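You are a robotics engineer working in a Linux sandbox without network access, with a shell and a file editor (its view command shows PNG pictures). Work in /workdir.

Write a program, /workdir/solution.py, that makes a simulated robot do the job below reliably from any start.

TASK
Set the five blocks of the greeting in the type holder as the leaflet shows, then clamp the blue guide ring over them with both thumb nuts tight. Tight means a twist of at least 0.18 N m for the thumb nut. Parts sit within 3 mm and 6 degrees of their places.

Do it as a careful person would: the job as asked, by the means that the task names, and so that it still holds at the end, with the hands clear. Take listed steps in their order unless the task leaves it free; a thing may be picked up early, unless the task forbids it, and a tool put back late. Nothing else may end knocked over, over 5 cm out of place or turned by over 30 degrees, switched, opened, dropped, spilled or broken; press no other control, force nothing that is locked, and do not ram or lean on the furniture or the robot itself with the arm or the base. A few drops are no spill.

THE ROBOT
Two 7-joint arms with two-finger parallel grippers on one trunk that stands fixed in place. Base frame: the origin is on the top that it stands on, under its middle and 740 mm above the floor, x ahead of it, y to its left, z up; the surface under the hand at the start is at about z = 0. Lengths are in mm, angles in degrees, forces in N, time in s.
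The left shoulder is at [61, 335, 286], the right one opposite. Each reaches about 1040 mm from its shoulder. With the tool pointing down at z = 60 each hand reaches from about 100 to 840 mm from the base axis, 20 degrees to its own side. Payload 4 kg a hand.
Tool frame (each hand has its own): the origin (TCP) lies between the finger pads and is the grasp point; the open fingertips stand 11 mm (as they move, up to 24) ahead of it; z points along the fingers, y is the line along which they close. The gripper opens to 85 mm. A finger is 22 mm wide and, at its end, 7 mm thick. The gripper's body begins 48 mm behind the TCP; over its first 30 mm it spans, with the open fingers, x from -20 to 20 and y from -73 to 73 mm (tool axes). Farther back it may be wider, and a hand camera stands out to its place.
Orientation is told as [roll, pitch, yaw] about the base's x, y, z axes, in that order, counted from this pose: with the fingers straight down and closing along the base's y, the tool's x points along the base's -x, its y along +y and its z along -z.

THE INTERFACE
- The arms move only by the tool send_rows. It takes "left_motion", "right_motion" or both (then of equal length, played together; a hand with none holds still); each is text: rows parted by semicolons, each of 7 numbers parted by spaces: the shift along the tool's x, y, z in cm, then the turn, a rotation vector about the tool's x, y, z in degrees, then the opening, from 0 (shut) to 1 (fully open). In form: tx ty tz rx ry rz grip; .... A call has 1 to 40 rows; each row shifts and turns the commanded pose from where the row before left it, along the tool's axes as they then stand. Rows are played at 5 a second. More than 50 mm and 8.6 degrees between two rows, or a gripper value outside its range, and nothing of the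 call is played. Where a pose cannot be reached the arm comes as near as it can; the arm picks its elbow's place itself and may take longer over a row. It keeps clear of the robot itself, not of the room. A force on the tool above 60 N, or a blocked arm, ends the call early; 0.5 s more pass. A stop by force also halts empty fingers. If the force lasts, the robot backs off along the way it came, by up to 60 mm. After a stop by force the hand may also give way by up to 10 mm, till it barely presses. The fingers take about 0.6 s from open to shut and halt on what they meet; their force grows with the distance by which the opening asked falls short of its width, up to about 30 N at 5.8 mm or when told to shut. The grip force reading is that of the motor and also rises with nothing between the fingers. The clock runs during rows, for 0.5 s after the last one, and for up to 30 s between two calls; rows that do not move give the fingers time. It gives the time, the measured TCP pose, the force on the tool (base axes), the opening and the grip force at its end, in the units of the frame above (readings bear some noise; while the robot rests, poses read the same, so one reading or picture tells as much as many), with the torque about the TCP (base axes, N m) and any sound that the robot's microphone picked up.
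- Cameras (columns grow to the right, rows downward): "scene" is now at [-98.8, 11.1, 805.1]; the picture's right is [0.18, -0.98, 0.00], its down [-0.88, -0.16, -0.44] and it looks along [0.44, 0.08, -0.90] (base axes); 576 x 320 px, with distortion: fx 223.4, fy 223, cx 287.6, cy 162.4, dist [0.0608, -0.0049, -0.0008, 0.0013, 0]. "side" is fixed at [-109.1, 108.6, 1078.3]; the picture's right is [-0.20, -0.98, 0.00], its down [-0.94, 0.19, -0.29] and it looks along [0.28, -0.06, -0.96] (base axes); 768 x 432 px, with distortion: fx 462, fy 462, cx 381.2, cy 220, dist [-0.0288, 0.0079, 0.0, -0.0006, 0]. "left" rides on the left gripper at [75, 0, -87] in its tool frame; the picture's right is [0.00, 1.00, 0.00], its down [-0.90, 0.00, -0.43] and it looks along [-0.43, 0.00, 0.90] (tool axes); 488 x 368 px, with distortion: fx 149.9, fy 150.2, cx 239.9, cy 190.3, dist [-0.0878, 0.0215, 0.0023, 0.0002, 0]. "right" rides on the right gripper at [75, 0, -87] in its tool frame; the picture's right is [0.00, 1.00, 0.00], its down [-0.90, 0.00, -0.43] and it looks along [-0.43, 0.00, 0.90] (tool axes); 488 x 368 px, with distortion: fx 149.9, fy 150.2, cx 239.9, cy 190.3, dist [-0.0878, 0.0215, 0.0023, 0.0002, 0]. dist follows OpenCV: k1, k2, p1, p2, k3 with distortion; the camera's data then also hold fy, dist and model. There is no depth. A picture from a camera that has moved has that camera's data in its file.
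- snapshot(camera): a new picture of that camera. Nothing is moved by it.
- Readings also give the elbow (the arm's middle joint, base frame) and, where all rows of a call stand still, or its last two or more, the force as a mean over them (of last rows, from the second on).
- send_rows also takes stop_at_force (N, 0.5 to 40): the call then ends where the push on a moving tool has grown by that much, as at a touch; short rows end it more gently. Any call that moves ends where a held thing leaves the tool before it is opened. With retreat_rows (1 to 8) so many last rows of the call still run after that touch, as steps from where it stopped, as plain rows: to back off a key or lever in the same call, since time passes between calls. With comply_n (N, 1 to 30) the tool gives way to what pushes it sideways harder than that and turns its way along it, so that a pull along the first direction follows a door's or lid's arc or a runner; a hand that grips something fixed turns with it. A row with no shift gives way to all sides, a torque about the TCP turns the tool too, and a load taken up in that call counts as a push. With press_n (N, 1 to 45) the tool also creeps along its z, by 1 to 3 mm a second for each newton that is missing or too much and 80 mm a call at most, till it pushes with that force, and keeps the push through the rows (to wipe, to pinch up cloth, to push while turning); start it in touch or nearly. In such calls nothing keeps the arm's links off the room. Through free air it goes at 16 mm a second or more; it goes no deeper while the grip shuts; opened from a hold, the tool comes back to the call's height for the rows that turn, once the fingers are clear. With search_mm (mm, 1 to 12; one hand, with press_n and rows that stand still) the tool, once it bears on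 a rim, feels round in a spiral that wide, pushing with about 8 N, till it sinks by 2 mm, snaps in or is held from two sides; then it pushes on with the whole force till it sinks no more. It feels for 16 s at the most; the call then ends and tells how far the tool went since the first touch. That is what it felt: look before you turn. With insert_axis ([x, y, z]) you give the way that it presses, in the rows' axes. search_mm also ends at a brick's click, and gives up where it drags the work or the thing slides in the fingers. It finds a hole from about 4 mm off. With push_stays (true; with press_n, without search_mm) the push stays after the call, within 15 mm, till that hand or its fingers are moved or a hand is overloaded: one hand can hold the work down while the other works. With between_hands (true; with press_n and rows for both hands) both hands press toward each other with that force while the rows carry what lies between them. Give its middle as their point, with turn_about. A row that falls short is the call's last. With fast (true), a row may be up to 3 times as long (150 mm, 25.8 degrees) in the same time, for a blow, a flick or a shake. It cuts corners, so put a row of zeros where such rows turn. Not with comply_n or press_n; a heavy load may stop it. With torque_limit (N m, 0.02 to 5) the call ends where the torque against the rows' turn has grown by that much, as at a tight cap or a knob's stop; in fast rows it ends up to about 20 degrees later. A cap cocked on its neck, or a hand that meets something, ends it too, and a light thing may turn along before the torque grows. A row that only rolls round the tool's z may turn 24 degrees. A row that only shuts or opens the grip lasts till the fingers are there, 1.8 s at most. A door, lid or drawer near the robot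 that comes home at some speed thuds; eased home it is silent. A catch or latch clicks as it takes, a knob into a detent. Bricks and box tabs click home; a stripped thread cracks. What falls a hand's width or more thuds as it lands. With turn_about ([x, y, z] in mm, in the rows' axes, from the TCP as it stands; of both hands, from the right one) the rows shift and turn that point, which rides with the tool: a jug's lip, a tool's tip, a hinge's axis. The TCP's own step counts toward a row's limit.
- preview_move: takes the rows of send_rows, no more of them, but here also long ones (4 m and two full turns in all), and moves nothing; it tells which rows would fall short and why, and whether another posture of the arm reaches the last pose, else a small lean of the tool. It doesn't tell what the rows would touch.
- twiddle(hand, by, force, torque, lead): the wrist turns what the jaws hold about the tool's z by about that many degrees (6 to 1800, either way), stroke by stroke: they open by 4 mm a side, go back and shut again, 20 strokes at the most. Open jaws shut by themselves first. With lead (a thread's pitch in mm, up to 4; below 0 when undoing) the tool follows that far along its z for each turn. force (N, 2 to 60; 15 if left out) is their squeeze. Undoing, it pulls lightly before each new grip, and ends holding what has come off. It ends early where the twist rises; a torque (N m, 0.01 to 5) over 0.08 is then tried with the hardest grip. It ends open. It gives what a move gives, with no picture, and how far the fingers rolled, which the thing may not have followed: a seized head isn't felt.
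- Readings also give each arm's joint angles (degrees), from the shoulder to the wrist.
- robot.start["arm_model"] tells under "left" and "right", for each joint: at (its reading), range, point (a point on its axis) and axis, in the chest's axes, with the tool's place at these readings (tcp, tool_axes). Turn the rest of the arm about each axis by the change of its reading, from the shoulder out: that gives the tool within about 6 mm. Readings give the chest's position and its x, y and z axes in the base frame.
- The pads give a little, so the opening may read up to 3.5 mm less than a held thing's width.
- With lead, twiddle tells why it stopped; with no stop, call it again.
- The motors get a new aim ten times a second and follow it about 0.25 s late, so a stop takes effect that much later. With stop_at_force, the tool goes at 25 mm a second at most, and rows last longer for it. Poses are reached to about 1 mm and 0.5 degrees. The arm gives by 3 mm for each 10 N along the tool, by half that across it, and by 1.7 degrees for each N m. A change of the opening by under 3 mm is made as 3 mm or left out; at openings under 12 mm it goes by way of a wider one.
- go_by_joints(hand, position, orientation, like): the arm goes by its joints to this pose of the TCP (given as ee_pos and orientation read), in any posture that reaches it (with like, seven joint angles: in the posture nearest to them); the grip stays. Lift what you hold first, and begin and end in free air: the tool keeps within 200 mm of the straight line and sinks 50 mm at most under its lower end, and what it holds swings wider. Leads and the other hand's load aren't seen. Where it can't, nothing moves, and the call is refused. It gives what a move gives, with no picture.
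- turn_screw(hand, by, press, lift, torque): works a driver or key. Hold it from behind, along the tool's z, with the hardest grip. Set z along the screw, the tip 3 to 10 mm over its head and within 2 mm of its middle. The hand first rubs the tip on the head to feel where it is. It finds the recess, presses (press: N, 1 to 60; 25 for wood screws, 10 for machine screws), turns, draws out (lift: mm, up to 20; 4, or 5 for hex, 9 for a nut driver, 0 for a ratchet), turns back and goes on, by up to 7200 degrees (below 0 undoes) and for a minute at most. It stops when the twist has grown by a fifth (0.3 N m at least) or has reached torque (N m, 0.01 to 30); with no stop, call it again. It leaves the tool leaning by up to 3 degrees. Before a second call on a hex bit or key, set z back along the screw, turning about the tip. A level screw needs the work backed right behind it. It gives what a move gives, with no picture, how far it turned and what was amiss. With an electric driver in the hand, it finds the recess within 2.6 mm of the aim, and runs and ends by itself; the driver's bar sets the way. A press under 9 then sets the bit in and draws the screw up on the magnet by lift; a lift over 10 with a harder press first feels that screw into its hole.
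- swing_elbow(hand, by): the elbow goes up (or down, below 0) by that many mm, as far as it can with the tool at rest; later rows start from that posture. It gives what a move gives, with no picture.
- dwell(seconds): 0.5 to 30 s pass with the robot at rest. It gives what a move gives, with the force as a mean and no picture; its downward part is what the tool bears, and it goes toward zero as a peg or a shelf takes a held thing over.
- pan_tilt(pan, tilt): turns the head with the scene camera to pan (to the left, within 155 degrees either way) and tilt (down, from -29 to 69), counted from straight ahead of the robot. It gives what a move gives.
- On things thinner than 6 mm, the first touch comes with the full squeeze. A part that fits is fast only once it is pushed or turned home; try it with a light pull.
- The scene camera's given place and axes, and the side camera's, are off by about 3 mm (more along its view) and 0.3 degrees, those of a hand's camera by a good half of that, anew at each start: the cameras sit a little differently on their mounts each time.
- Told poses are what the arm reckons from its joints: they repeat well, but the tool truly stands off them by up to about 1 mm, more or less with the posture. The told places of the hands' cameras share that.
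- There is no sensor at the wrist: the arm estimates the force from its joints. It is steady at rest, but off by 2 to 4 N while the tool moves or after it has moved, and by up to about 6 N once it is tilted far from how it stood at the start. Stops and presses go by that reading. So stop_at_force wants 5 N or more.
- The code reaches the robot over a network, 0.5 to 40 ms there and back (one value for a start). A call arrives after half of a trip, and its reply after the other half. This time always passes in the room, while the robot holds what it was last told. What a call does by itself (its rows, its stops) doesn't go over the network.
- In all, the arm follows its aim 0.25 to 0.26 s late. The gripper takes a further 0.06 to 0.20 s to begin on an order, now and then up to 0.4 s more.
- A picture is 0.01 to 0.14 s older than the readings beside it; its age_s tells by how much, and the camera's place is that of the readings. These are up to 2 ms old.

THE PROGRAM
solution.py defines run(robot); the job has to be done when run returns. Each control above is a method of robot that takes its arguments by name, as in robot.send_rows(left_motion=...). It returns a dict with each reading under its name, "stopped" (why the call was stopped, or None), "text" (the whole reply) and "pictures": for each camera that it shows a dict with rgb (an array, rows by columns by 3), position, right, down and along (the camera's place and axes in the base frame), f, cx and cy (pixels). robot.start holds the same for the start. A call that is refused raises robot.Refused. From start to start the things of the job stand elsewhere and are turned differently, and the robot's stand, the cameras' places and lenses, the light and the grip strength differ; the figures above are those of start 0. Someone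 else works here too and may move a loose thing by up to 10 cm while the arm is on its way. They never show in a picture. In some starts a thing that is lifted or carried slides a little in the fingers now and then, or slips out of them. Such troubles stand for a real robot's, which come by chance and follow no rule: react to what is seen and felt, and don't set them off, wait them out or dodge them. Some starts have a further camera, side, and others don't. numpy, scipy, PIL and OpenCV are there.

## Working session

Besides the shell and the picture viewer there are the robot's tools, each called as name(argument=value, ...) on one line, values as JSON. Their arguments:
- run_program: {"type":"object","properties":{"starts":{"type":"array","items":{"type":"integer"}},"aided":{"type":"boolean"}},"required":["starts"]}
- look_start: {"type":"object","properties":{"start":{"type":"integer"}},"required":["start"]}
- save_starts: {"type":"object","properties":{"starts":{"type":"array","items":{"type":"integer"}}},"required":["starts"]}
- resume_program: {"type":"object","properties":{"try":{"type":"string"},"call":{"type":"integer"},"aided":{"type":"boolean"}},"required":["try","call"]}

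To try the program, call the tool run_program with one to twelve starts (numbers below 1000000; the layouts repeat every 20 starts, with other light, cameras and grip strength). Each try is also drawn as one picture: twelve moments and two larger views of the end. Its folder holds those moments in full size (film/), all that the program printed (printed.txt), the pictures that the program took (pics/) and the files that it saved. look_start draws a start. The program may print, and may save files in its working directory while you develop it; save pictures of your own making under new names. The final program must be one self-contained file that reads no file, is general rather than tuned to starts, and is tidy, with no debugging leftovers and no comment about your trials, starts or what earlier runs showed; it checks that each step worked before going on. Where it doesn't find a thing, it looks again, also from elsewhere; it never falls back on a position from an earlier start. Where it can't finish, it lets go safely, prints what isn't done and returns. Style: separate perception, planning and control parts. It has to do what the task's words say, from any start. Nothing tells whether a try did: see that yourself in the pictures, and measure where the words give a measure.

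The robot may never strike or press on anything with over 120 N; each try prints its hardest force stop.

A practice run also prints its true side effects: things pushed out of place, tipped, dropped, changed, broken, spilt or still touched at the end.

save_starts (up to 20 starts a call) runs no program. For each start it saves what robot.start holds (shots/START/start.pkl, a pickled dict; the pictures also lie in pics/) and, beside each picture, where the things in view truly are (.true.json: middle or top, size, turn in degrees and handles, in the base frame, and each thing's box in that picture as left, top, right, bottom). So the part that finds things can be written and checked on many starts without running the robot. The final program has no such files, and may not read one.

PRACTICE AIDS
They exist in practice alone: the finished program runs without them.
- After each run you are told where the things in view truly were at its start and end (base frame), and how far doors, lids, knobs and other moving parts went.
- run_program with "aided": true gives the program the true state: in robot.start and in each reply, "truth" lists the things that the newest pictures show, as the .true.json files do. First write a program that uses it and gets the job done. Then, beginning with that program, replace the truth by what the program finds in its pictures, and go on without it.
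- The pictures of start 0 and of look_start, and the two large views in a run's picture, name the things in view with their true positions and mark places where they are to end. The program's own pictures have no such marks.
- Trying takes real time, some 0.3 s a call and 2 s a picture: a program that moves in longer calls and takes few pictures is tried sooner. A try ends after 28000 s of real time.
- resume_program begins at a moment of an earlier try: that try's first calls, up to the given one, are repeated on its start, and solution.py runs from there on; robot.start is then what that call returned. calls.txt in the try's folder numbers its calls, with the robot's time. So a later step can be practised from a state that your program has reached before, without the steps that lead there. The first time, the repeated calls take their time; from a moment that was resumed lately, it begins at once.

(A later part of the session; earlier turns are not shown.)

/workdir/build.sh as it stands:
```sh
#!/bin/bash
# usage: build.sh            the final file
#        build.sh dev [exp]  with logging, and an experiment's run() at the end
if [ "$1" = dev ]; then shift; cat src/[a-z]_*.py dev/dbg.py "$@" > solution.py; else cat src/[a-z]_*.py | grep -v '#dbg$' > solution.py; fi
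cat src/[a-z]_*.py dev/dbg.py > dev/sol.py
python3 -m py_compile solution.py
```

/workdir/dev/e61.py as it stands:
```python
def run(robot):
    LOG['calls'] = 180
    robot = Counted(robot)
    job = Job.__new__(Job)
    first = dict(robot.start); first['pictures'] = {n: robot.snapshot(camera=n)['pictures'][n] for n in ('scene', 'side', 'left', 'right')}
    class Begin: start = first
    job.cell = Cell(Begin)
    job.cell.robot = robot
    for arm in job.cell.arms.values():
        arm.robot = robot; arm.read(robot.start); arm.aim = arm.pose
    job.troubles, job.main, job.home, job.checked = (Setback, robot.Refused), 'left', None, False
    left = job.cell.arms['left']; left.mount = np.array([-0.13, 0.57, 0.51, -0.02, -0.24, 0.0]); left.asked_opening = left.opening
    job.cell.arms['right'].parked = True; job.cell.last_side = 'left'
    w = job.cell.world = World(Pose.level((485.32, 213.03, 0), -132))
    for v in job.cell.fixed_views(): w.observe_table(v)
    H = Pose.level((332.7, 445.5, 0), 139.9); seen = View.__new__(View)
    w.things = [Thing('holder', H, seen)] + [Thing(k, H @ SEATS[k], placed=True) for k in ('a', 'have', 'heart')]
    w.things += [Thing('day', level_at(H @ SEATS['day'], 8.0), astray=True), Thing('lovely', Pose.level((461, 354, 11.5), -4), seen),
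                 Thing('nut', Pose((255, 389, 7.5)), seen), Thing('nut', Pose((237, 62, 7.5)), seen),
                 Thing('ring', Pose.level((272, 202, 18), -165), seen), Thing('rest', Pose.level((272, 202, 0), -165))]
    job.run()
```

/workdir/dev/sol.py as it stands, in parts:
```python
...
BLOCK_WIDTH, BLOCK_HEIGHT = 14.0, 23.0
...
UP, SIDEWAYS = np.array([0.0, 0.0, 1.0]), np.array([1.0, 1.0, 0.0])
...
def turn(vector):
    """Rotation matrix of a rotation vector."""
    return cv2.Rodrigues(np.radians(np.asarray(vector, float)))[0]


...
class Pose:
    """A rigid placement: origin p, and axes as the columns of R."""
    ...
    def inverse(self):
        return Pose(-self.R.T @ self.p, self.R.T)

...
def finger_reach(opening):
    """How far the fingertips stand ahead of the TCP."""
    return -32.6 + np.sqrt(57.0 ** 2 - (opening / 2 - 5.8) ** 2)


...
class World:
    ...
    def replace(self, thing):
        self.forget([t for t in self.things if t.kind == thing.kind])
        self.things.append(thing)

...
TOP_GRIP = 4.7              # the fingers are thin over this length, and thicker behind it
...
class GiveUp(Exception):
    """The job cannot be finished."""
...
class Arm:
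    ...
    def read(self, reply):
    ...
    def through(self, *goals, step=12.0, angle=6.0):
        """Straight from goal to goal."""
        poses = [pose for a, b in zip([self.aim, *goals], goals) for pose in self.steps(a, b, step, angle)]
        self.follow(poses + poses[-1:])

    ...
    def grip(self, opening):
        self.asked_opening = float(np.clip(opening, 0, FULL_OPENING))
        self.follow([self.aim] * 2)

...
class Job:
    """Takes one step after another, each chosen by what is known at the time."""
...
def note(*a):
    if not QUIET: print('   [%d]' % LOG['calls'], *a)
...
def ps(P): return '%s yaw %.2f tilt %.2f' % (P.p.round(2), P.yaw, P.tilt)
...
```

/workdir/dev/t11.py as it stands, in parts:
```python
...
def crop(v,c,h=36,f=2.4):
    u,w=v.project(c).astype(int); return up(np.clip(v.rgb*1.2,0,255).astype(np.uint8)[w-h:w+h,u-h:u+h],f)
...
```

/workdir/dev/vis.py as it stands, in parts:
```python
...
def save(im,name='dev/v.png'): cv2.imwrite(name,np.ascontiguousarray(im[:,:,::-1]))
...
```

View /workdir/runs/041_start44/film.png

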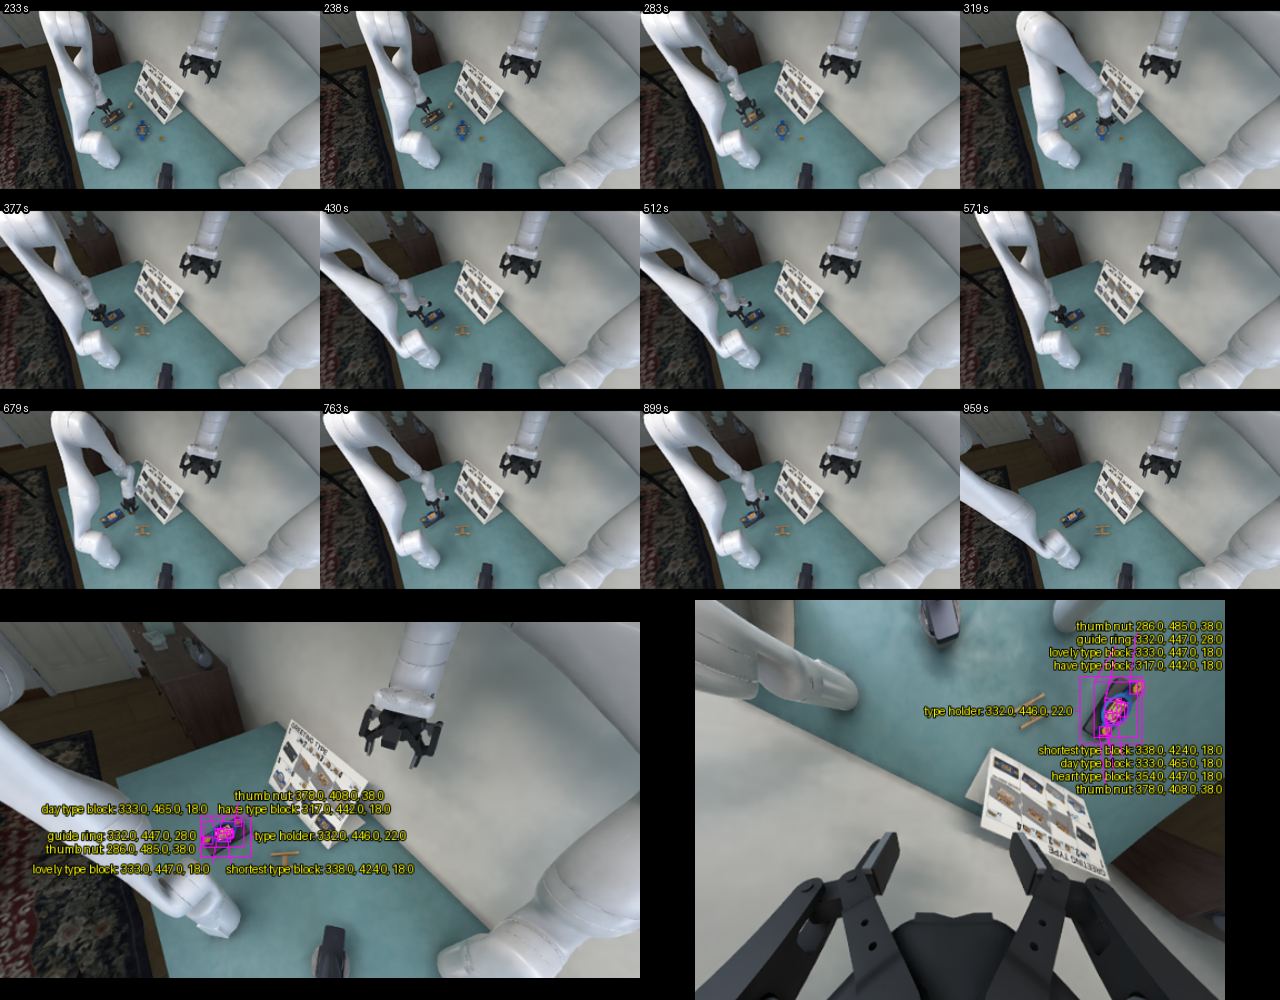

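```bash
cd /workdir; python3 - <<'E'
s=open('dev/e61.py').read()
s=s.replace("LOG['calls'] = 180","LOG['calls'] = 177")
s=s.replace("    job.run()\n","""    class Enough(Exception): pass
    plain = job.deliver
    def deliver(kind):
        if kind == 'ring': raise GiveUp('enough')
        plain(kind)
    job.deliver = deliver
    job.run()
""")
open('dev/e61.py','w').write(s)
E
./build.sh dev dev/e61.py
```

```text
(no output)
```

resume_program(try="039_start44", call=177)

```text
start 44: the program crashed; ended at 242 s after 9 calls; force stops 0; side effects: none; picture: runs/042_start44/film.png
truly, at the start (base frame, mm): type holder middle [333.0, 446.0, 22.0], turned 140.0 degrees; have type block middle [654.0, 484.0, 12.0], turned -163.0 degrees; shortest type block middle [402.0, 284.0, 12.0], turned -138.0 degrees; day type block middle [505.0, 568.0, 12.0], turned 29.0 degrees; heart type block middle [629.0, 524.0, 12.0], turned 62.0 degrees; lovely type block middle [461.0, 354.0, 12.0], turned -4.0 degrees; guide ring middle [272.0, 202.0, 15.0], turned -165.0 degrees; thumb nut middle [255.0, 389.0, 8.0], turned -75.0 degrees; thumb nut middle [237.0, 62.0, 8.0], turned 5.0 degrees; leaflet middle [556.0, 153.0, 133.0], turned -132.0 degrees; ring rest middle [272.0, 202.0, 6.0], turned -165.0 degrees
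truly, at the end (base frame, mm): type holder middle [333.0, 446.0, 22.0], turned 140.0 degrees; have type block middle [316.0, 441.0, 18.0], turned 140.0 degrees; shortest type block middle [338.0, 423.0, 18.0], turned 140.0 degrees; day type block middle [332.0, 462.0, 18.0], turned 140.0 degrees; heart type block middle [354.0, 447.0, 18.0], turned 140.0 degrees; lovely type block middle [461.0, 354.0, 12.0], turned -4.0 degrees; guide ring middle [272.0, 202.0, 15.0], turned -165.0 degrees; thumb nut middle [255.0, 389.0, 8.0], turned -75.0 degrees; thumb nut middle [237.0, 62.0, 8.0], turned 5.0 degrees
Traceback (most recent call last):
  File "solution.py", line 3351, in run
    job.run()
    ~~~~~~~^^
  File "solution.py", line 3028, in run
    self.work()
    ~~~~~~~~~^^
  File "solution.py", line 3039, in work
    checkpoint(self)  #dbg
    ~~~~~~~~~~^^^^^^
  File "solution.py", line 3302, in checkpoint
    pickle.dump(flat(job), open('cp%03d.pkl' % LOG['calls'], 'wb')); print('== checkpoint', LOG['calls'], job.to_do[:1], 'real %.0f' % (time.time()-LOG['t0']))
    ~~~~~~~~~~~^^^^^^^^^^^^^^^^^^^^^^^^^^^^^^^^^^^^^^^^^^^^^^^^^^^^
AttributeError: Can't get local object 'run.<locals>.deliver'
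```

```bash
cd /workdir; grep -n "move\|Trying\|found\|STOP\|grip \|checkpoint\|set down" runs/042_start44/printed.txt | cut -c1-240 | head -60
```

```text
13:    checkpoint(self)  #dbg
15:  File "solution.py", line 3302, in checkpoint
16:    pickle.dump(flat(job), open('cp%03d.pkl' % LOG['calls'], 'wb')); print('== checkpoint', LOG['calls'], job.to_do[:1], 'real %.0f' % (time.time()-LOG['t0']))
```

```bash
cd /workdir; ls runs/042_start44/pics runs/041_start44/pics | head -30; tail -12 runs/042_start44/calls.txt; sed -n 174,181p runs/040_start44/calls.txt; python3 - <<'E'
from PIL import Image
import glob
fs=[sorted(glob.glob(f'runs/{r}_start44/pics/*_left.png'))[0] for r in ('040','041','042')]
print(fs)
ims=[Image.open(f).convert('RGB').crop((160,120,320,280)).resize((480,480),Image.LANCZOS) for f in fs]
W=Image.new('RGB',(1440,480))
for i,im in enumerate(ims): W.paste(im,(i*480,0))
W.save('/tmp/s44.png')
E
```

```text
runs/041_start44/pics:
211_scene.json
211_scene.png
212_side.json
212_side.png
213_left.json
213_left.png
214_right.json
214_right.png
215_scene.json
215_scene.png
216_side.json
216_side.png
221_left.json
221_left.png
224_left.json
224_left.png
227_left.json
227_left.png
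231_left.json
231_left.png
234_left.json
234_left.png
237_left.json
237_left.png
241_left.json
241_left.png
246_left.json
246_left.png
250_left.json
175 231.4 s send_rows
176 232.5 s send_rows
177 235.2 s send_rows
178 235.2 s snapshot
179 235.2 s snapshot
180 235.3 s snapshot
181 235.3 s snapshot
182 235.3 s snapshot
183 235.3 s snapshot
184 236.9 s send_rows
185 236.9 s preview_move
186 242.2 s send_rows
174 230.3 s send_rows
175 231.4 s send_rows
176 232.5 s send_rows
177 234.5 s send_rows
178 234.6 s snapshot
179 235.5 s send_rows
180 235.5 s snapshot
['runs/040_start44/pics/208_left.png', 'runs/041_start44/pics/213_left.png', 'runs/042_start44/pics/211_left.png']
```

View /tmp/s44.png

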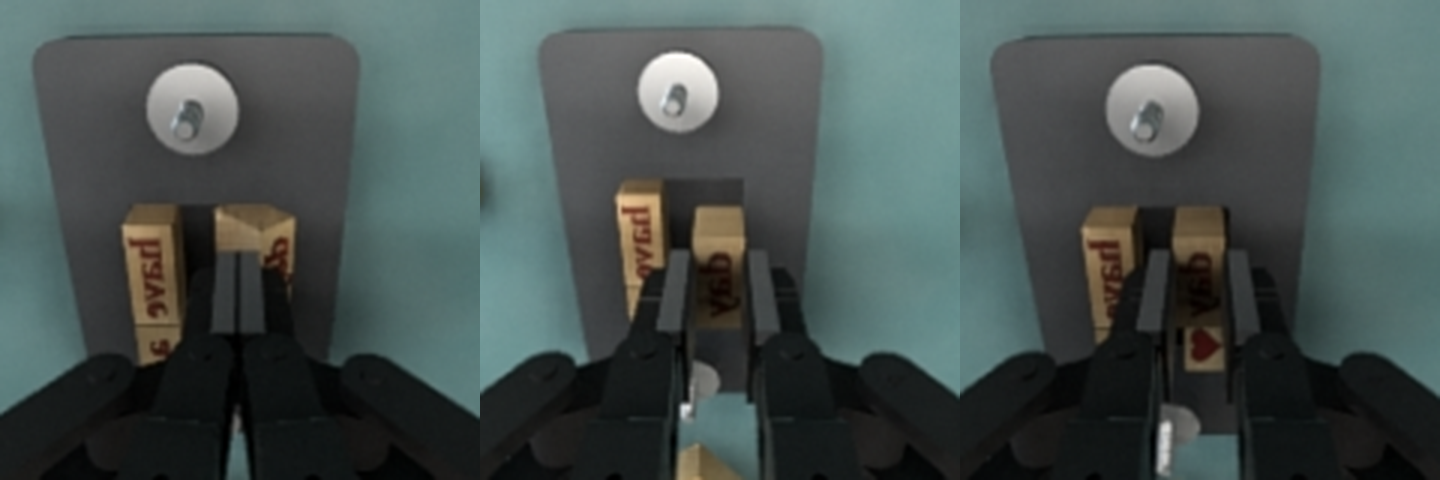

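```bash
cd /workdir; python3 - <<'E'
s=open('dev/e61.py').read()
i=s.index("    class Enough")
s=s[:i]+'''    if left.opening > 5:
        left.asked_opening = 0.0
        hold = Pose.tool(UP * (BLOCK_HEIGHT / 2 - TOP_GRIP + finger_reach(14.0)), 180.0).inverse()
        def tool(tilt, y, z):
            edge = Pose((0, -BLOCK_WIDTH / 2, -BLOCK_HEIGHT / 2))
            return H @ Pose((11.5, y, z), turn((tilt, 0, 0))) @ edge.inverse() @ hold.inverse()
        note('now', ps(left.pose), 'model', ps(tool(0, -19, 15)))
        left.through(tool(0, -19, 18), tool(0, -16, 18), tool(20, -14, 16), tool(38, -13, 10), step=2.0, angle=3.0)
        left.grip(19.0)
        left.through(left.aim @ Pose(-UP * 25))
    plain = Job.deliver
    def deliver(self, kind):
        if kind == 'ring': raise GiveUp('enough')
        plain(self, kind)
    Job.deliver = deliver
    job.run()
'''
open('dev/e61.py','w').write(s)
E
./build.sh dev dev/e61.py
```

```text
(no output)
```

resume_program(try="039_start44", call=177)

```text
start 44: the program ran to its end; ended at 465 s after 172 calls; force stops 0; side effects: none; picture: runs/043_start44/film.png
truly, at the start (base frame, mm): type holder middle [333.0, 446.0, 22.0], turned 140.0 degrees; have type block middle [654.0, 484.0, 12.0], turned -163.0 degrees; shortest type block middle [402.0, 284.0, 12.0], turned -138.0 degrees; day type block middle [505.0, 568.0, 12.0], turned 29.0 degrees; heart type block middle [629.0, 524.0, 12.0], turned 62.0 degrees; lovely type block middle [461.0, 354.0, 12.0], turned -4.0 degrees; guide ring middle [272.0, 202.0, 15.0], turned -165.0 degrees; thumb nut middle [255.0, 389.0, 8.0], turned -75.0 degrees; thumb nut middle [237.0, 62.0, 8.0], turned 5.0 degrees; leaflet middle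 [556.0, 153.0, 133.0], turned -132.0 degrees; ring rest middle [272.0, 202.0, 6.0], turned -165.0 degrees
truly, at the end (base frame, mm): type holder middle [333.0, 446.0, 22.0], turned 140.0 degrees; have type block middle [317.0, 441.0, 18.0], turned 140.0 degrees; shortest type block middle [338.0, 423.0, 18.0], turned 140.0 degrees; day type block middle [333.0, 465.0, 18.0], turned 140.0 degrees; heart type block middle [354.0, 447.0, 18.0], turned 140.0 degrees; lovely type block middle [333.0, 446.0, 18.0], turned 141.0 degrees; guide ring middle [272.0, 202.0, 15.0], turned -165.0 degrees; thumb nut middle [255.0, 389.0, 8.0], turned -75.0 degrees; thumb nut middle [237.0, 62.0, 8.0], turned 5.0 degrees
0.081
   [309] track nut [ 0.  -0.1  0. ] 0.072
   [309] holder fit [332.78 445.61   0.07] yaw 139.89 tilt 0.03 0.99 203 34
   [309] sits a [(0.98, [-0.3, 0.4]), (0.99, [-0.7, 0.8])]
   [309] sits have [(0.98, [0.3, 0.4]), (0.98, [0.2, 0.7])]
   [309] sits heart [(0.98, [-0.5, -0.6]), (0.99, [-0.8, -0.3])]
   [309] sits day [(0.96, [0.3, -0.4]), (0.97, [0.2, -0.3])]
== checkpoint 309 ['lovely'] real 187
   [309] move lovely left True False 0 from [459.55 353.25  11.47] yaw -4.06 tilt 0.04 to [332.77 445.61  17.57] yaw 139.89 tilt 0.03 tool [459.57 353.26  38.58] yaw -94.06 tilt 179.96 54.0
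   [313] bias [-0.21 -0.26  1.02] [-0.25 -0.01  0.19]
   [313] view [458. 353.  71.]
   [313] track lovely [ 0.9 -0.1  0. ] 0.085
   [316] grip lovely 54.4 [-0.8 -0.   0.4  0.2  0.1 -0.1]
   [317] bias [-0.19 -0.29  1.  ] [ 0.08 -0.19 -0.12]
   [317] likeness 0.94
   [317] in hand lovely [-0.3 -0.1  0.  -0.  -0.   0. ]
   [321] bias [-0.23 -0.27  0.98] [-0.19  0.1  -0.1 ]
   [321] view [309. 420.  93.]
   [321] holder fit [332.68 445.79  -0.04] yaw 139.93 tilt 0.00 0.99 180 30
   [321] identify [248. 381.  12.] 170 [('a', 0.258), ('nut', 0.24)]
   [321] likeness 0.94
   [321] in hand lovely [ 0.2  0.2  0.   0.   0.  -0. ]
   [325] settle [-0.12 -0.12  0.58 -0.02  0.14 -0.09]
   [326] bias [-0.21 -0.25  1.  ] [0.1  0.09 0.11]
   [326] view [337. 451.  71.]
   [326] likeness 0.95
   [326] in hand lovely [-0.3 -0.2 -0.   0.  -0.  -0. ]
   [328] wedge False 5.2
   [330] upright [-0.2 -1.4 25.2] [1.2, 0.9, -0.6]
   [331] height [ 0.1 -1.5 22.6]
   [333] height [-0.1 -0.2 13.1]
   [339] pressed -0.1
== checkpoint 340 ['ring'] real 236
   [344] bias [-0.27 -0.18  0.95] [-0.27  0.35 -0.25]
   [344] view [307. 422.  65.]
   [344] holder fit [332.6  445.79  -0.06] yaw 139.91 tilt 0.00 0.97 194 34
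   [344] track nut [-0.2  0.8  0. ] 0.056
   [347] bias [-0.3  -0.25  0.95] [-0.16 -0.32 -0.  ]
   [347] view [324. 453.  65.]
   [347] holder fit [332.29 445.19   0.09] yaw 139.90 tilt 0.02 0.97 151 34
   [347] track nut [-0.4 -0.3 -0. ] 0.064
   [347] holder fit [332.6  445.79  -0.06] yaw 139.91 tilt 0.00 0.97 194 34
   [347] sits a [(0.99, [-0.3, 0.2]), (0.97, [-0.6, 0.9])]
   [347] sits have [(0.98, [0.3, 0.2]), (0.98, [0.2, 0.8])]
   [347] sits heart [(0.99, [-0.4, -0.6]), (0.98, [-0.6, 0.2])]
   [347] sits day [(0.96, [0.6, -0.5]), (0.97, [0.4, 0.1])]
   [347] sits lovely [(0.96, [0.3, 0.1]), (0.96, [0.2, 0.7])]
== checkpoint 347 ['ring'] real 242
Not done: ring, nut, nut (enough).
```

```bash
cd /workdir; grep -n "now\|move\|Trying\|found\|STOP\|grip \|checkpoint\|set down" runs/043_start44/printed.txt | cut -c1-240 | head -60
```

```text
1:   [183] now [330.7  462.51  54.7 ] yaw 139.80 tilt 179.86 model [331.63 462.09  57.69] yaw 139.90 tilt 180.00
2:== checkpoint 186 ['day'] real 16
26:   [200] found day [329.21 459.68  17.53] yaw 139.91 tilt 0.02 False True
27:   [200] move heart left False True 0 from [353.2  446.38  17.52] yaw 139.91 tilt 0.02 to [420.  500.   11.5] yaw 180.00 tilt 0.00 tool [352.6  446.9   49.13] yaw -40.09 tilt 165.02 14.0
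28:   [206] grip heart 14.0 [ 0.2 -0.  -0.1 -0.3  0.4  0.3]
29:   [209] STOP stopped in row 12 (left hand): the held thing left the tool; the commanded pose is now the measured one
30:Trying again: stopped in row 12 (left hand): the held thing left the tool; the commanded pose is now the measured one
31:== checkpoint 209 ['heart'] real 60
66:   [226] found day [329.42 459.7   17.47] yaw 139.86 tilt 0.01 False True
67:   [226] move day left False True 0 from [329.42 459.7   17.47] yaw 139.86 tilt 0.01 to [360.  560.   11.5] yaw 120.00 tilt 0.00 tool [333.52 464.56  40.93] yaw 49.86 tilt 179.99 31.0
68:   [232] grip day 30.8 [-0.1  0.1  0.4  0.1  0.  -0.1]
73:   [238] set down day -0.2
74:== checkpoint 240 ['heart'] real 106
97:== checkpoint 250 ['heart'] real 118
98:   [250] move heart left True False 0 from [405.02 488.71  11.51] yaw 170.41 tilt 0.00 to [353.66 446.32  17.51] yaw 139.88 tilt 0.01 tool [405.02 488.7   42.7 ] yaw -9.59 tilt 180.00 14.0
104:   [257] grip heart 14.0 [-0.5 -0.   0.2 -0.1  0.  -0.3]
123:== checkpoint 270 ['day'] real 147
139:== checkpoint 277 ['day'] real 153
140:   [277] move day left True False 0 from [360.72 559.64  11.5 ] yaw 119.83 tilt 0.01 to [333.02 463.65  17.43] yaw 139.88 tilt 0.03 tool [360.72 559.63  42.69] yaw -60.17 tilt 179.99 14.0
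146:   [284] grip day 14.0 [-0.1  0.3  0.2  0.1  0.1  0. ]
166:== checkpoint 302 ['lovely'] real 181
181:== checkpoint 309 ['lovely'] real 187
182:   [309] move lovely left True False 0 from [459.55 353.25  11.47] yaw -4.06 tilt 0.04 to [332.77 445.61  17.57] yaw 139.89 tilt 0.03 tool [459.57 353.26  38.58] yaw -94.06 tilt 179.96 54.0
186:   [316] grip lovely 54.4 [-0.8 -0.   0.4  0.2  0.1 -0.1]
206:== checkpoint 340 ['ring'] real 236
221:== checkpoint 347 ['ring'] real 242
```

```bash
cd /workdir; ./build.sh; diff backup/solution_039.py solution.py; grep -n "dbg\|note(\|pickle\|open(" solution.py; python3 -m pyflakes solution.py 2>/dev/null; cp solution.py backup/solution_044.py; rm -rf backup/src_044; cp -r src backup/src_044
```

```text
1566a1567,1570
>     def unseat(self, thing):
>         """A part that has to come out of the holder again counts as a stray whose pose is known."""
>         thing.placed, thing.astray, thing.view = False, True, self.holder.view
> 
1572c1576
<                 thing.placed, thing.astray, thing.view = False, True, self.holder.view
---
>                 self.unseat(thing)
2145a2150,2164
> def freeing_move(main, stray, world):
>     """For a stray that other parts hem in: the move of the nearest of them that a hand can take, or None."""
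>     def distance(thing):
>         return apart(thing.pose.p, stray.pose.p)
> 
>     uncovered = [t for t in world.unsecured if world.one("ring", placed=True) in (None, t)]
>     lying = [t for t in world.things if t.kind in PARTS and t.view and not t.placed and t is not stray]
>     near = sorted((t for t in uncovered + lying if distance(t) < STRAY_RANGE), key=distance)
>     emptier = copy.copy(world)
>     emptier.forget(near)
>     if not near or clearing_move(main, stray, emptier) is None:
>         return None
>     return next(filter(None, (clearing_move(main, t, world) for t in near)), None)
> 
> 
3054c3073
<         move = clearing_move(self.main, stray, self.world)
---
>         move = clearing_move(self.main, stray, self.world) or freeing_move(self.main, stray, self.world)
3058a3078,3079
>         if move.thing.placed:
>             self.world.unseat(move.thing)
```

run_program(starts=[50,51,54,55,57,59,60,61,62,63,64,65])

```text
start 50: the program ran to its end; ended at 1176 s after 550 calls; force stops 0; side effects: none; picture: runs/044_start50/film.png
truly, at the start (base frame, mm): type holder middle [427.0, 444.0, 22.0], turned -159.0 degrees; have type block middle [497.0, 190.0, 12.0], turned 129.0 degrees; shortest type block middle [508.0, 345.0, 12.0], turned -19.0 degrees; day type block middle [589.0, 413.0, 12.0], turned -42.0 degrees; heart type block middle [568.0, 314.0, 12.0], turned 128.0 degrees; lovely type block middle [422.0, 232.0, 12.0], turned 167.0 degrees; guide ring middle [193.0, -7.0, 15.0], turned -146.0 degrees; thumb nut middle [344.0, 63.0, 8.0], turned -170.0 degrees; thumb nut middle [270.0, 271.0, 8.0], turned 15.0 degrees; leaflet middle [612.0, 19.0, 133.0], turned -134.0 degrees; ring rest middle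 [193.0, -7.0, 6.0], turned -146.0 degrees
truly, at the end (base frame, mm): type holder middle [427.0, 444.0, 22.0], turned -159.0 degrees; have type block middle [430.0, 460.0, 18.0], turned 20.0 degrees; shortest type block middle [405.0, 451.0, 18.0], turned 20.0 degrees; day type block middle [442.0, 434.0, 18.0], turned 21.0 degrees; heart type block middle [417.0, 425.0, 18.0], turned 21.0 degrees; lovely type block middle [427.0, 444.0, 18.0], turned 20.0 degrees; guide ring middle [426.0, 444.0, 28.0], turned 20.0 degrees; thumb nut middle [483.0, 465.0, 38.0], turned 144.0 degrees; thumb nut middle [370.0, 423.0, 38.0], turned 53.0 degrees
Trying again: stopped in row 7 (left hand): the held thing left the tool; the commanded pose is now the measured one
Trying again: the nut has left the fingers
Trying again: stopped in row 11 (left hand): the held thing left the tool; the commanded pose is now the measured one
Trying again: stopped in row 8 (left hand): the held thing left the tool; the commanded pose is now the measured one
Done: the greeting is set, and the ring is clamped with both nuts tight.

start 51: the program ran to its end; ended at 984 s after 390 calls; force stops 0; side effects: none; picture: runs/044_start51/film.png
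truly, at the start (base frame, mm): type holder middle [433.0, 255.0, 22.0], turned 75.0 degrees; have type block middle [380.0, 497.0, 12.0], turned -74.0 degrees; shortest type block middle [426.0, 440.0, 12.0], turned -16.0 degrees; day type block middle [573.0, 347.0, 12.0], turned -169.0 degrees; heart type block middle [395.0, 393.0, 12.0], turned 168.0 degrees; lovely type block middle [309.0, 534.0, 12.0], turned -3.0 degrees; guide ring middle [275.0, 107.0, 15.0], turned -174.0 degrees; thumb nut middle [206.0, 300.0, 8.0], turned -136.0 degrees; thumb nut middle [179.0, 178.0, 8.0], turned 112.0 degrees; ring rest middle [275.0, 107.0, 6.0], turned -174.0 degrees; leaflet middle [667.0, 180.0, 133.0], turned -140.0 degrees
truly, at the end (base frame, mm): type holder middle [432.0, 255.0, 22.0], turned 75.0 degrees; have type block middle [421.0, 268.0, 18.0], turned 75.0 degrees; shortest type block middle [413.0, 241.0, 18.0], turned 75.0 degrees; day type block middle [449.0, 263.0, 18.0], turned 75.0 degrees; heart type block middle [442.0, 236.0, 18.0], turned 75.0 degrees; lovely type block middle [432.0, 255.0, 18.0], turned 75.0 degrees; guide ring middle [432.0, 255.0, 28.0], turned -104.0 degrees; thumb nut middle [416.0, 197.0, 38.0], turned -128.0 degrees; thumb nut middle [447.0, 313.0, 38.0], turned 165.0 degrees
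Done: the greeting is set, and the ring is clamped with both nuts tight.

start 54: the program ran to its end; ended at 1121 s after 478 calls; force stops 0; side effects: none; picture: runs/044_start54/film.png
truly, at the start (base frame, mm): type holder middle [238.0, -512.0, 22.0], turned 49.0 degrees; have type block middle [210.0, -171.0, 12.0], turned 102.0 degrees; shortest type block middle [137.0, -220.0, 12.0], turned 44.0 degrees; day type block middle [278.0, -296.0, 12.0], turned -99.0 degrees; heart type block middle [237.0, -16.0, 12.0], turned 125.0 degrees; lovely type block middle [316.0, -235.0, 12.0], turned 107.0 degrees; guide ring middle [488.0, -325.0, 15.0], turned -45.0 degrees; thumb nut middle [306.0, -400.0, 8.0], turned -180.0 degrees; thumb nut middle [172.0, -266.0, 8.0], turned -8.0 degrees; leaflet middle [465.0, -29.0, 133.0], turned -41.0 degrees; ring rest middle [488.0, -325.0, 6.0], turned -45.0 degrees
truly, at the end (base frame, mm): type holder middle [237.0, -511.0, 22.0], turned 48.0 degrees; have type block middle [233.0, -494.0, 18.0], turned 48.0 degrees; shortest type block middle [215.0, -514.0, 18.0], turned 48.0 degrees; day type block middle [256.0, -511.0, 18.0], turned 48.0 degrees; heart type block middle [238.0, -531.0, 18.0], turned 48.0 degrees; lovely type block middle [238.0, -510.0, 18.0], turned 48.0 degrees; guide ring middle [238.0, -511.0, 28.0], turned -132.0 degrees; thumb nut middle [197.0, -555.0, 38.0], turned 163.0 degrees; thumb nut middle [278.0, -466.0, 38.0], turned 13.0 degrees; leaflet middle [465.0, -29.0, 133.0], turned -41.0 degrees
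Done: the greeting is set, and the ring is clamped with both nuts tight.

start 55: the program ran to its end; ended at 1252 s after 555 calls; force stops 0; side effects: none; picture: runs/044_start55/film.png
truly, at the start (base frame, mm): type holder middle [415.0, 174.0, 22.0], turned 29.0 degrees; have type block middle [637.0, 353.0, 12.0], turned 145.0 degrees; shortest type block middle [275.0, 258.0, 12.0], turned -124.0 degrees; day type block middle [541.0, 343.0, 12.0], turned 62.0 degrees; heart type block middle [491.0, 294.0, 12.0], turned -127.0 degrees; lovely type block middle [375.0, 296.0, 12.0], turned -63.0 degrees; guide ring middle [299.0, 14.0, 15.0], turned -139.0 degrees; thumb nut middle [224.0, 145.0, 8.0], turned -4.0 degrees; thumb nut middle [313.0, 218.0, 8.0], turned -158.0 degrees; ring rest middle [299.0, 14.0, 6.0], turned -139.0 degrees; leaflet middle [582.0, 61.0, 133.0], turned -135.0 degrees
truly, at the end (base frame, mm): type holder middle [414.0, 174.0, 22.0], turned 29.0 degrees; have type block middle [415.0, 191.0, 18.0], turned 29.0 degrees; shortest type block middle [391.0, 178.0, 18.0], turned 29.0 degrees; day type block middle [431.0, 167.0, 18.0], turned 29.0 degrees; heart type block middle [408.0, 154.0, 18.0], turned 29.0 degrees; lovely type block middle [414.0, 175.0, 18.0], turned 29.0 degrees; guide ring middle [414.0, 174.0, 28.0], turned 29.0 degrees; thumb nut middle [467.0, 203.0, 38.0], turned 54.0 degrees; thumb nut middle [362.0, 145.0, 38.0], turned -148.0 degrees
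Trying again: stopped in row 7 (left hand): the held thing left the tool; the commanded pose is now the measured one
Trying again: stopped in row 16 (left hand): the held thing left the tool; the commanded pose is now the measured one
Trying again: stopped in row 14 (left hand): the held thing left the tool; the commanded pose is now the measured one
Trying again: stopped in row 10 (left hand): the held thing left the tool; the commanded pose is now the measured one
Trying again: the heart has slid in the fingers
Done: the greeting is set, and the ring is clamped with both nuts tight.

start 57: the program ran to its end; ended at 1019 s after 458 calls; force stops 0; side effects: none; picture: runs/044_start57/film.png
truly, at the start (base frame, mm): type holder middle [427.0, 361.0, 22.0], turned -3.0 degrees; have type block middle [413.0, 544.0, 12.0], turned -36.0 degrees; shortest type block middle [618.0, 440.0, 12.0], turned -137.0 degrees; day type block middle [525.0, 616.0, 12.0], turned 111.0 degrees; heart type block middle [547.0, 268.0, 12.0], turned -116.0 degrees; lovely type block middle [600.0, 495.0, 12.0], turned -106.0 degrees; guide ring middle [335.0, 115.0, 15.0], turned -126.0 degrees; thumb nut middle [443.0, 206.0, 8.0], turned -43.0 degrees; thumb nut middle [374.0, 13.0, 8.0], turned 75.0 degrees; ring rest middle [335.0, 115.0, 6.0], turned -126.0 degrees; leaflet middle [666.0, 187.0, 133.0], turned -135.0 degrees
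truly, at the end (base frame, mm): type holder middle [427.0, 361.0, 22.0], turned -3.0 degrees; have type block middle [417.0, 347.0, 18.0], turned 177.0 degrees; shortest type block middle [444.0, 346.0, 18.0], turned 177.0 degrees; day type block middle [416.0, 376.0, 18.0], turned 177.0 degrees; heart type block middle [443.0, 375.0, 18.0], turned 177.0 degrees; lovely type block middle [427.0, 361.0, 18.0], turned 177.0 degrees; guide ring middle [426.0, 361.0, 28.0], turned -3.0 degrees; thumb nut middle [367.0, 364.0, 38.0], turned 19.0 degrees; thumb nut middle [487.0, 358.0, 38.0], turned 138.0 degrees
Trying again: stopped in row 4 (left hand): the held thing left the tool; the commanded pose is now the measured one
Trying again: stopped in row 4 (left hand): the held thing left the tool; the commanded pose is now the measured one
Done: the greeting is set, and the ring is clamped with both nuts tight.

start 59: the program ran to its end; ended at 1018 s after 450 calls; force stops 0; side effects: none; picture: runs/044_start59/film.png
truly, at the start (base frame, mm): type holder middle [194.0, 267.0, 22.0], turned 62.0 degrees; have type block middle [591.0, 301.0, 12.0], turned 16.0 degrees; shortest type block middle [385.0, 366.0, 12.0], turned -103.0 degrees; day type block middle [710.0, 329.0, 12.0], turned 69.0 degrees; heart type block middle [311.0, 160.0, 12.0], turned 96.0 degrees; lovely type block middle [439.0, 326.0, 12.0], turned -43.0 degrees; guide ring middle [313.0, -19.0, 15.0], turned -129.0 degrees; thumb nut middle [404.0, 49.0, 8.0], turned 29.0 degrees; thumb nut middle [423.0, 121.0, 8.0], turned -95.0 degrees; ring rest middle [313.0, -19.0, 6.0], turned -129.0 degrees; leaflet middle [598.0, 12.0, 133.0], turned -136.0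 degrees
truly, at the end (base frame, mm): type holder middle [193.0, 267.0, 22.0], turned 61.0 degrees; have type block middle [185.0, 281.0, 18.0], turned 61.0 degrees; shortest type block middle [172.0, 258.0, 18.0], turned 61.0 degrees; day type block middle [212.0, 270.0, 18.0], turned 61.0 degrees; heart type block middle [199.0, 246.0, 18.0], turned 61.0 degrees; lovely type block middle [193.0, 267.0, 18.0], turned 61.0 degrees; guide ring middle [194.0, 267.0, 28.0], turned -119.0 degrees; thumb nut middle [165.0, 214.0, 38.0], turned 101.0 degrees; thumb nut middle [222.0, 320.0, 38.0], turned -57.0 degrees
Done: the greeting is set, and the ring is clamped with both nuts tight.

start 60: the program ran to its end; ended at 403 s after 226 calls; force stops 0; side effects: none; picture: runs/044_start60/film.png
truly, at the start (base frame, mm): type holder middle [253.0, 108.0, 22.0], turned -79.0 degrees; have type block middle [85.0, 12.0, 12.0], turned 116.0 degrees; shortest type block middle [102.0, 133.0, 12.0], turned 146.0 degrees; day type block middle [405.0, 109.0, 12.0], turned 158.0 degrees; heart type block middle [263.0, 259.0, 12.0], turned -33.0 degrees; lovely type block middle [202.0, 253.0, 12.0], turned -97.0 degrees; guide ring middle [267.0, -141.0, 15.0], turned -101.0 degrees; thumb nut middle [391.0, 19.0, 8.0], turned -101.0 degrees; thumb nut middle [425.0, -51.0, 8.0], turned -15.0 degrees; leaflet middle [572.0, -16.0, 133.0], turned -89.0 degrees; ring rest middle [267.0, -141.0, 6.0], turned -101.0 degrees
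truly, at the end (base frame, mm): type holder middle [253.0, 108.0, 22.0], turned -79.0 degrees; have type block middle [85.0, 12.0, 12.0], turned 116.0 degrees; shortest type block middle [102.0, 133.0, 12.0], turned 146.0 degrees; day type block middle [405.0, 109.0, 12.0], turned 158.0 degrees; heart type block middle [263.0, 259.0, 12.0], turned -33.0 degrees; lovely type block middle [202.0, 253.0, 12.0], turned -97.0 degrees; guide ring middle [267.0, -141.0, 15.0], turned -101.0 degrees; thumb nut middle [391.0, 19.0, 8.0], turned -101.0 degrees; thumb nut middle [425.0, -51.0, 8.0], turned -15.0 degrees
Not done: a, have, heart, day, lovely, ring, nut, nut (not found: holder).

start 61: the program ran to its end; ended at 1003 s after 463 calls; force stops 0; side effects: none; picture: runs/044_start61/film.png
truly, at the start (base frame, mm): type holder middle [411.0, 166.0, 22.0], turned -35.0 degrees; have type block middle [281.0, 279.0, 12.0], turned -104.0 degrees; shortest type block middle [358.0, 447.0, 12.0], turned 132.0 degrees; day type block middle [287.0, 441.0, 12.0], turned 174.0 degrees; heart type block middle [379.0, 294.0, 12.0], turned 141.0 degrees; lovely type block middle [259.0, 137.0, 12.0], turned -179.0 degrees; guide ring middle [163.0, -46.0, 15.0], turned -160.0 degrees; thumb nut middle [377.0, 3.0, 8.0], turned 41.0 degrees; thumb nut middle [297.0, 69.0, 8.0], turned 45.0 degrees; leaflet middle [513.0, -72.0, 133.0], turned -132.0 degrees; ring rest middle [163.0, -46.0, 6.0], turned -160.0 degrees
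truly, at the end (base frame, mm): type holder middle [410.0, 166.0, 22.0], turned -34.0 degrees; have type block middle [394.0, 160.0, 18.0], turned 145.0 degrees; shortest type block middle [417.0, 144.0, 18.0], turned 145.0 degrees; day type block middle [409.0, 185.0, 18.0], turned 146.0 degrees; heart type block middle [431.0, 170.0, 18.0], turned 146.0 degrees; lovely type block middle [410.0, 167.0, 18.0], turned 146.0 degrees; guide ring middle [411.0, 166.0, 28.0], turned -35.0 degrees; thumb nut middle [361.0, 200.0, 38.0], turned 70.0 degrees; thumb nut middle [460.0, 133.0, 38.0], turned 71.0 degrees; leaflet middle [513.0, -72.0, 133.0], turned -132.0 degrees
Trying again: the nut has slid in the fingers
Trying again: the grip on the nut is not as wide as it should be
Trying again: stopped in row 5 (left hand): the held thing left the tool; the commanded pose is now the measured one
Done: the greeting is set, and the ring is clamped with both nuts tight.

start 62: the program ran to its end; ended at 1016 s after 433 calls; force stops 0; side effects: none; picture: runs/044_start62/film.png
truly, at the start (base frame, mm): type holder middle [217.0, -74.0, 22.0], turned 80.0 degrees; have type block middle [410.0, 177.0, 12.0], turned -177.0 degrees; shortest type block middle [296.0, 67.0, 12.0], turned -148.0 degrees; day type block middle [424.0, -42.0, 12.0], turned 163.0 degrees; heart type block middle [284.0, 117.0, 12.0], turned 96.0 degrees; lovely type block middle [246.0, 119.0, 12.0], turned 73.0 degrees; guide ring middle [391.0, -212.0, 15.0], turned -86.0 degrees; thumb nut middle [350.0, 80.0, 8.0], turned -159.0 degrees; thumb nut middle [53.0, -108.0, 8.0], turned 130.0 degrees; leaflet middle [566.0, -13.0, 133.0], turned -93.0 degrees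; ring rest middle [391.0, -212.0, 6.0], turned -86.0 degrees
truly, at the end (base frame, mm): type holder middle [218.0, -73.0, 22.0], turned 80.0 degrees; have type block middle [205.0, -61.0, 18.0], turned 80.0 degrees; shortest type block middle [200.0, -88.0, 18.0], turned 80.0 degrees; day type block middle [234.0, -64.0, 18.0], turned 80.0 degrees; heart type block middle [229.0, -91.0, 18.0], turned 80.0 degrees; lovely type block middle [217.0, -73.0, 18.0], turned 80.0 degrees; guide ring middle [218.0, -73.0, 28.0], turned -100.0 degrees; thumb nut middle [207.0, -132.0, 38.0], turned -148.0 degrees; thumb nut middle [228.0, -14.0, 38.0], turned -172.0 degrees
Trying again: stopped in row 10 (left hand): the held thing left the tool; the commanded pose is now the measured one
Done: the greeting is set, and the ring is clamped with both nuts tight.

start 63: the program ran to its end; ended at 1265 s after 600 calls; force stops 0; side effects: none; picture: runs/044_start63/film.png
truly, at the start (base frame, mm): type holder middle [269.0, 176.0, 22.0], turned 144.0 degrees; have type block middle [541.0, 252.0, 12.0], turned -59.0 degrees; shortest type block middle [438.0, 235.0, 12.0], turned -75.0 degrees; day type block middle [341.0, 343.0, 12.0], turned 177.0 degrees; heart type block middle [405.0, 311.0, 12.0], turned 60.0 degrees; lovely type block middle [313.0, 23.0, 12.0], turned -32.0 degrees; guide ring middle [144.0, -75.0, 15.0], turned -147.0 degrees; thumb nut middle [123.0, 69.0, 8.0], turned -94.0 degrees; thumb nut middle [63.0, 125.0, 8.0], turned -145.0 degrees; leaflet middle [454.0, -59.0, 133.0], turned -132.0 degrees; ring rest middle [144.0, -75.0, 6.0], turned -147.0 degrees
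truly, at the end (base frame, mm): type holder middle [268.0, 176.0, 22.0], turned 143.0 degrees; have type block middle [284.0, 182.0, 18.0], turned -37.0 degrees; shortest type block middle [262.0, 198.0, 18.0], turned -37.0 degrees; day type block middle [269.0, 158.0, 18.0], turned -37.0 degrees; heart type block middle [247.0, 174.0, 18.0], turned -37.0 degrees; lovely type block middle [268.0, 176.0, 18.0], turned -37.0 degrees; guide ring middle [268.0, 176.0, 28.0], turned -37.0 degrees; thumb nut middle [220.0, 212.0, 38.0], turned -61.0 degrees; thumb nut middle [316.0, 140.0, 38.0], turned -148.0 degrees; leaflet middle [454.0, -59.0, 133.0], turned -132.0 degrees
Trying again: stopped in row 5 (right hand): the held thing left the tool; the commanded pose is now the measured one
Trying again: stopped in row 9 (right hand): the held thing left the tool; the commanded pose is now the measured one
Trying again: the arm fell short
Trying again: the grip on the nut is not as wide as it should be
Done: the greeting is set, and the ring is clamped with both nuts tight.

start 64: the program ran to its end; ended at 1049 s after 470 calls; force stops 0; side effects: none; picture: runs/044_start64/film.png
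truly, at the start (base frame, mm): type holder middle [333.0, 446.0, 22.0], turned 140.0 degrees; have type block middle [654.0, 484.0, 12.0], turned -163.0 degrees; shortest type block middle [402.0, 284.0, 12.0], turned -138.0 degrees; day type block middle [505.0, 568.0, 12.0], turned 29.0 degrees; heart type block middle [629.0, 524.0, 12.0], turned 62.0 degrees; lovely type block middle [461.0, 354.0, 12.0], turned -4.0 degrees; guide ring middle [272.0, 202.0, 15.0], turned -165.0 degrees; thumb nut middle [255.0, 389.0, 8.0], turned -75.0 degrees; thumb nut middle [237.0, 62.0, 8.0], turned 5.0 degrees; leaflet middle [556.0, 153.0, 133.0], turned -132.0 degrees; ring rest middle [272.0, 202.0, 6.0], turned -165.0 degrees
truly, at the end (base frame, mm): type holder middle [332.0, 446.0, 22.0], turned 139.0 degrees; have type block middle [316.0, 442.0, 18.0], turned 139.0 degrees; shortest type block middle [336.0, 424.0, 18.0], turned 139.0 degrees; day type block middle [332.0, 465.0, 18.0], turned 139.0 degrees; heart type block middle [353.0, 447.0, 18.0], turned 139.0 degrees; lovely type block middle [332.0, 446.0, 18.0], turned 139.0 degrees; guide ring middle [332.0, 446.0, 28.0], turned 139.0 degrees; thumb nut middle [377.0, 407.0, 38.0], turned -40.0 degrees; thumb nut middle [286.0, 486.0, 38.0], turned 118.0 degrees
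Trying again: stopped in row 9 (left hand): the held thing left the tool; the commanded pose is now the measured one
Trying again: stopped in row 7 (left hand): the held thing left the tool; the commanded pose is now the measured one
Trying again: the lovely has slid in the fingers
Done: the greeting is set, and the ring is clamped with both nuts tight.

start 65: the program ran to its end; ended at 1205 s after 581 calls; force stops 0; side effects: none; picture: runs/044_start65/film.png
truly, at the start (base frame, mm): type holder middle [443.0, 293.0, 22.0], turned 44.0 degrees; have type block middle [593.0, 215.0, 12.0], turned -72.0 degrees; shortest type block middle [502.0, 183.0, 12.0], turned 175.0 degrees; day type block middle [421.0, 64.0, 12.0], turned 110.0 degrees; heart type block middle [410.0, 403.0, 12.0], turned -74.0 degrees; lovely type block middle [446.0, 454.0, 12.0], turned 55.0 degrees; guide ring middle [308.0, -29.0, 15.0], turned -131.0 degrees; thumb nut middle [212.0, 198.0, 8.0], turned 158.0 degrees; thumb nut middle [304.0, 81.0, 8.0], turned -38.0 degrees; ring rest middle [308.0, -29.0, 6.0], turned -131.0 degrees; leaflet middle [609.0, 13.0, 133.0], turned -135.0 degrees
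truly, at the end (base frame, mm): type holder middle [443.0, 293.0, 22.0], turned 44.0 degrees; have type block middle [440.0, 310.0, 18.0], turned 44.0 degrees; shortest type block middle [420.0, 291.0, 18.0], turned 43.0 degrees; day type block middle [461.0, 290.0, 18.0], turned 43.0 degrees; heart type block middle [442.0, 272.0, 18.0], turned 43.0 degrees; lovely type block middle [444.0, 293.0, 18.0], turned 43.0 degrees; guide ring middle [443.0, 293.0, 28.0], turned 44.0 degrees; thumb nut middle [487.0, 334.0, 38.0], turned -134.0 degrees; thumb nut middle [400.0, 252.0, 38.0], turned 18.0 degrees
Trying again: the have has slid in the fingers
Trying again: stopped in row 10 (left hand): the held thing left the tool; the commanded pose is now the measured one
Trying again: the have has slid in the fingers
Trying again: stopped in row 6 (left hand): the held thing left the tool; the commanded pose is now the measured one
Done: the greeting is set, and the ring is clamped with both nuts tight.
```

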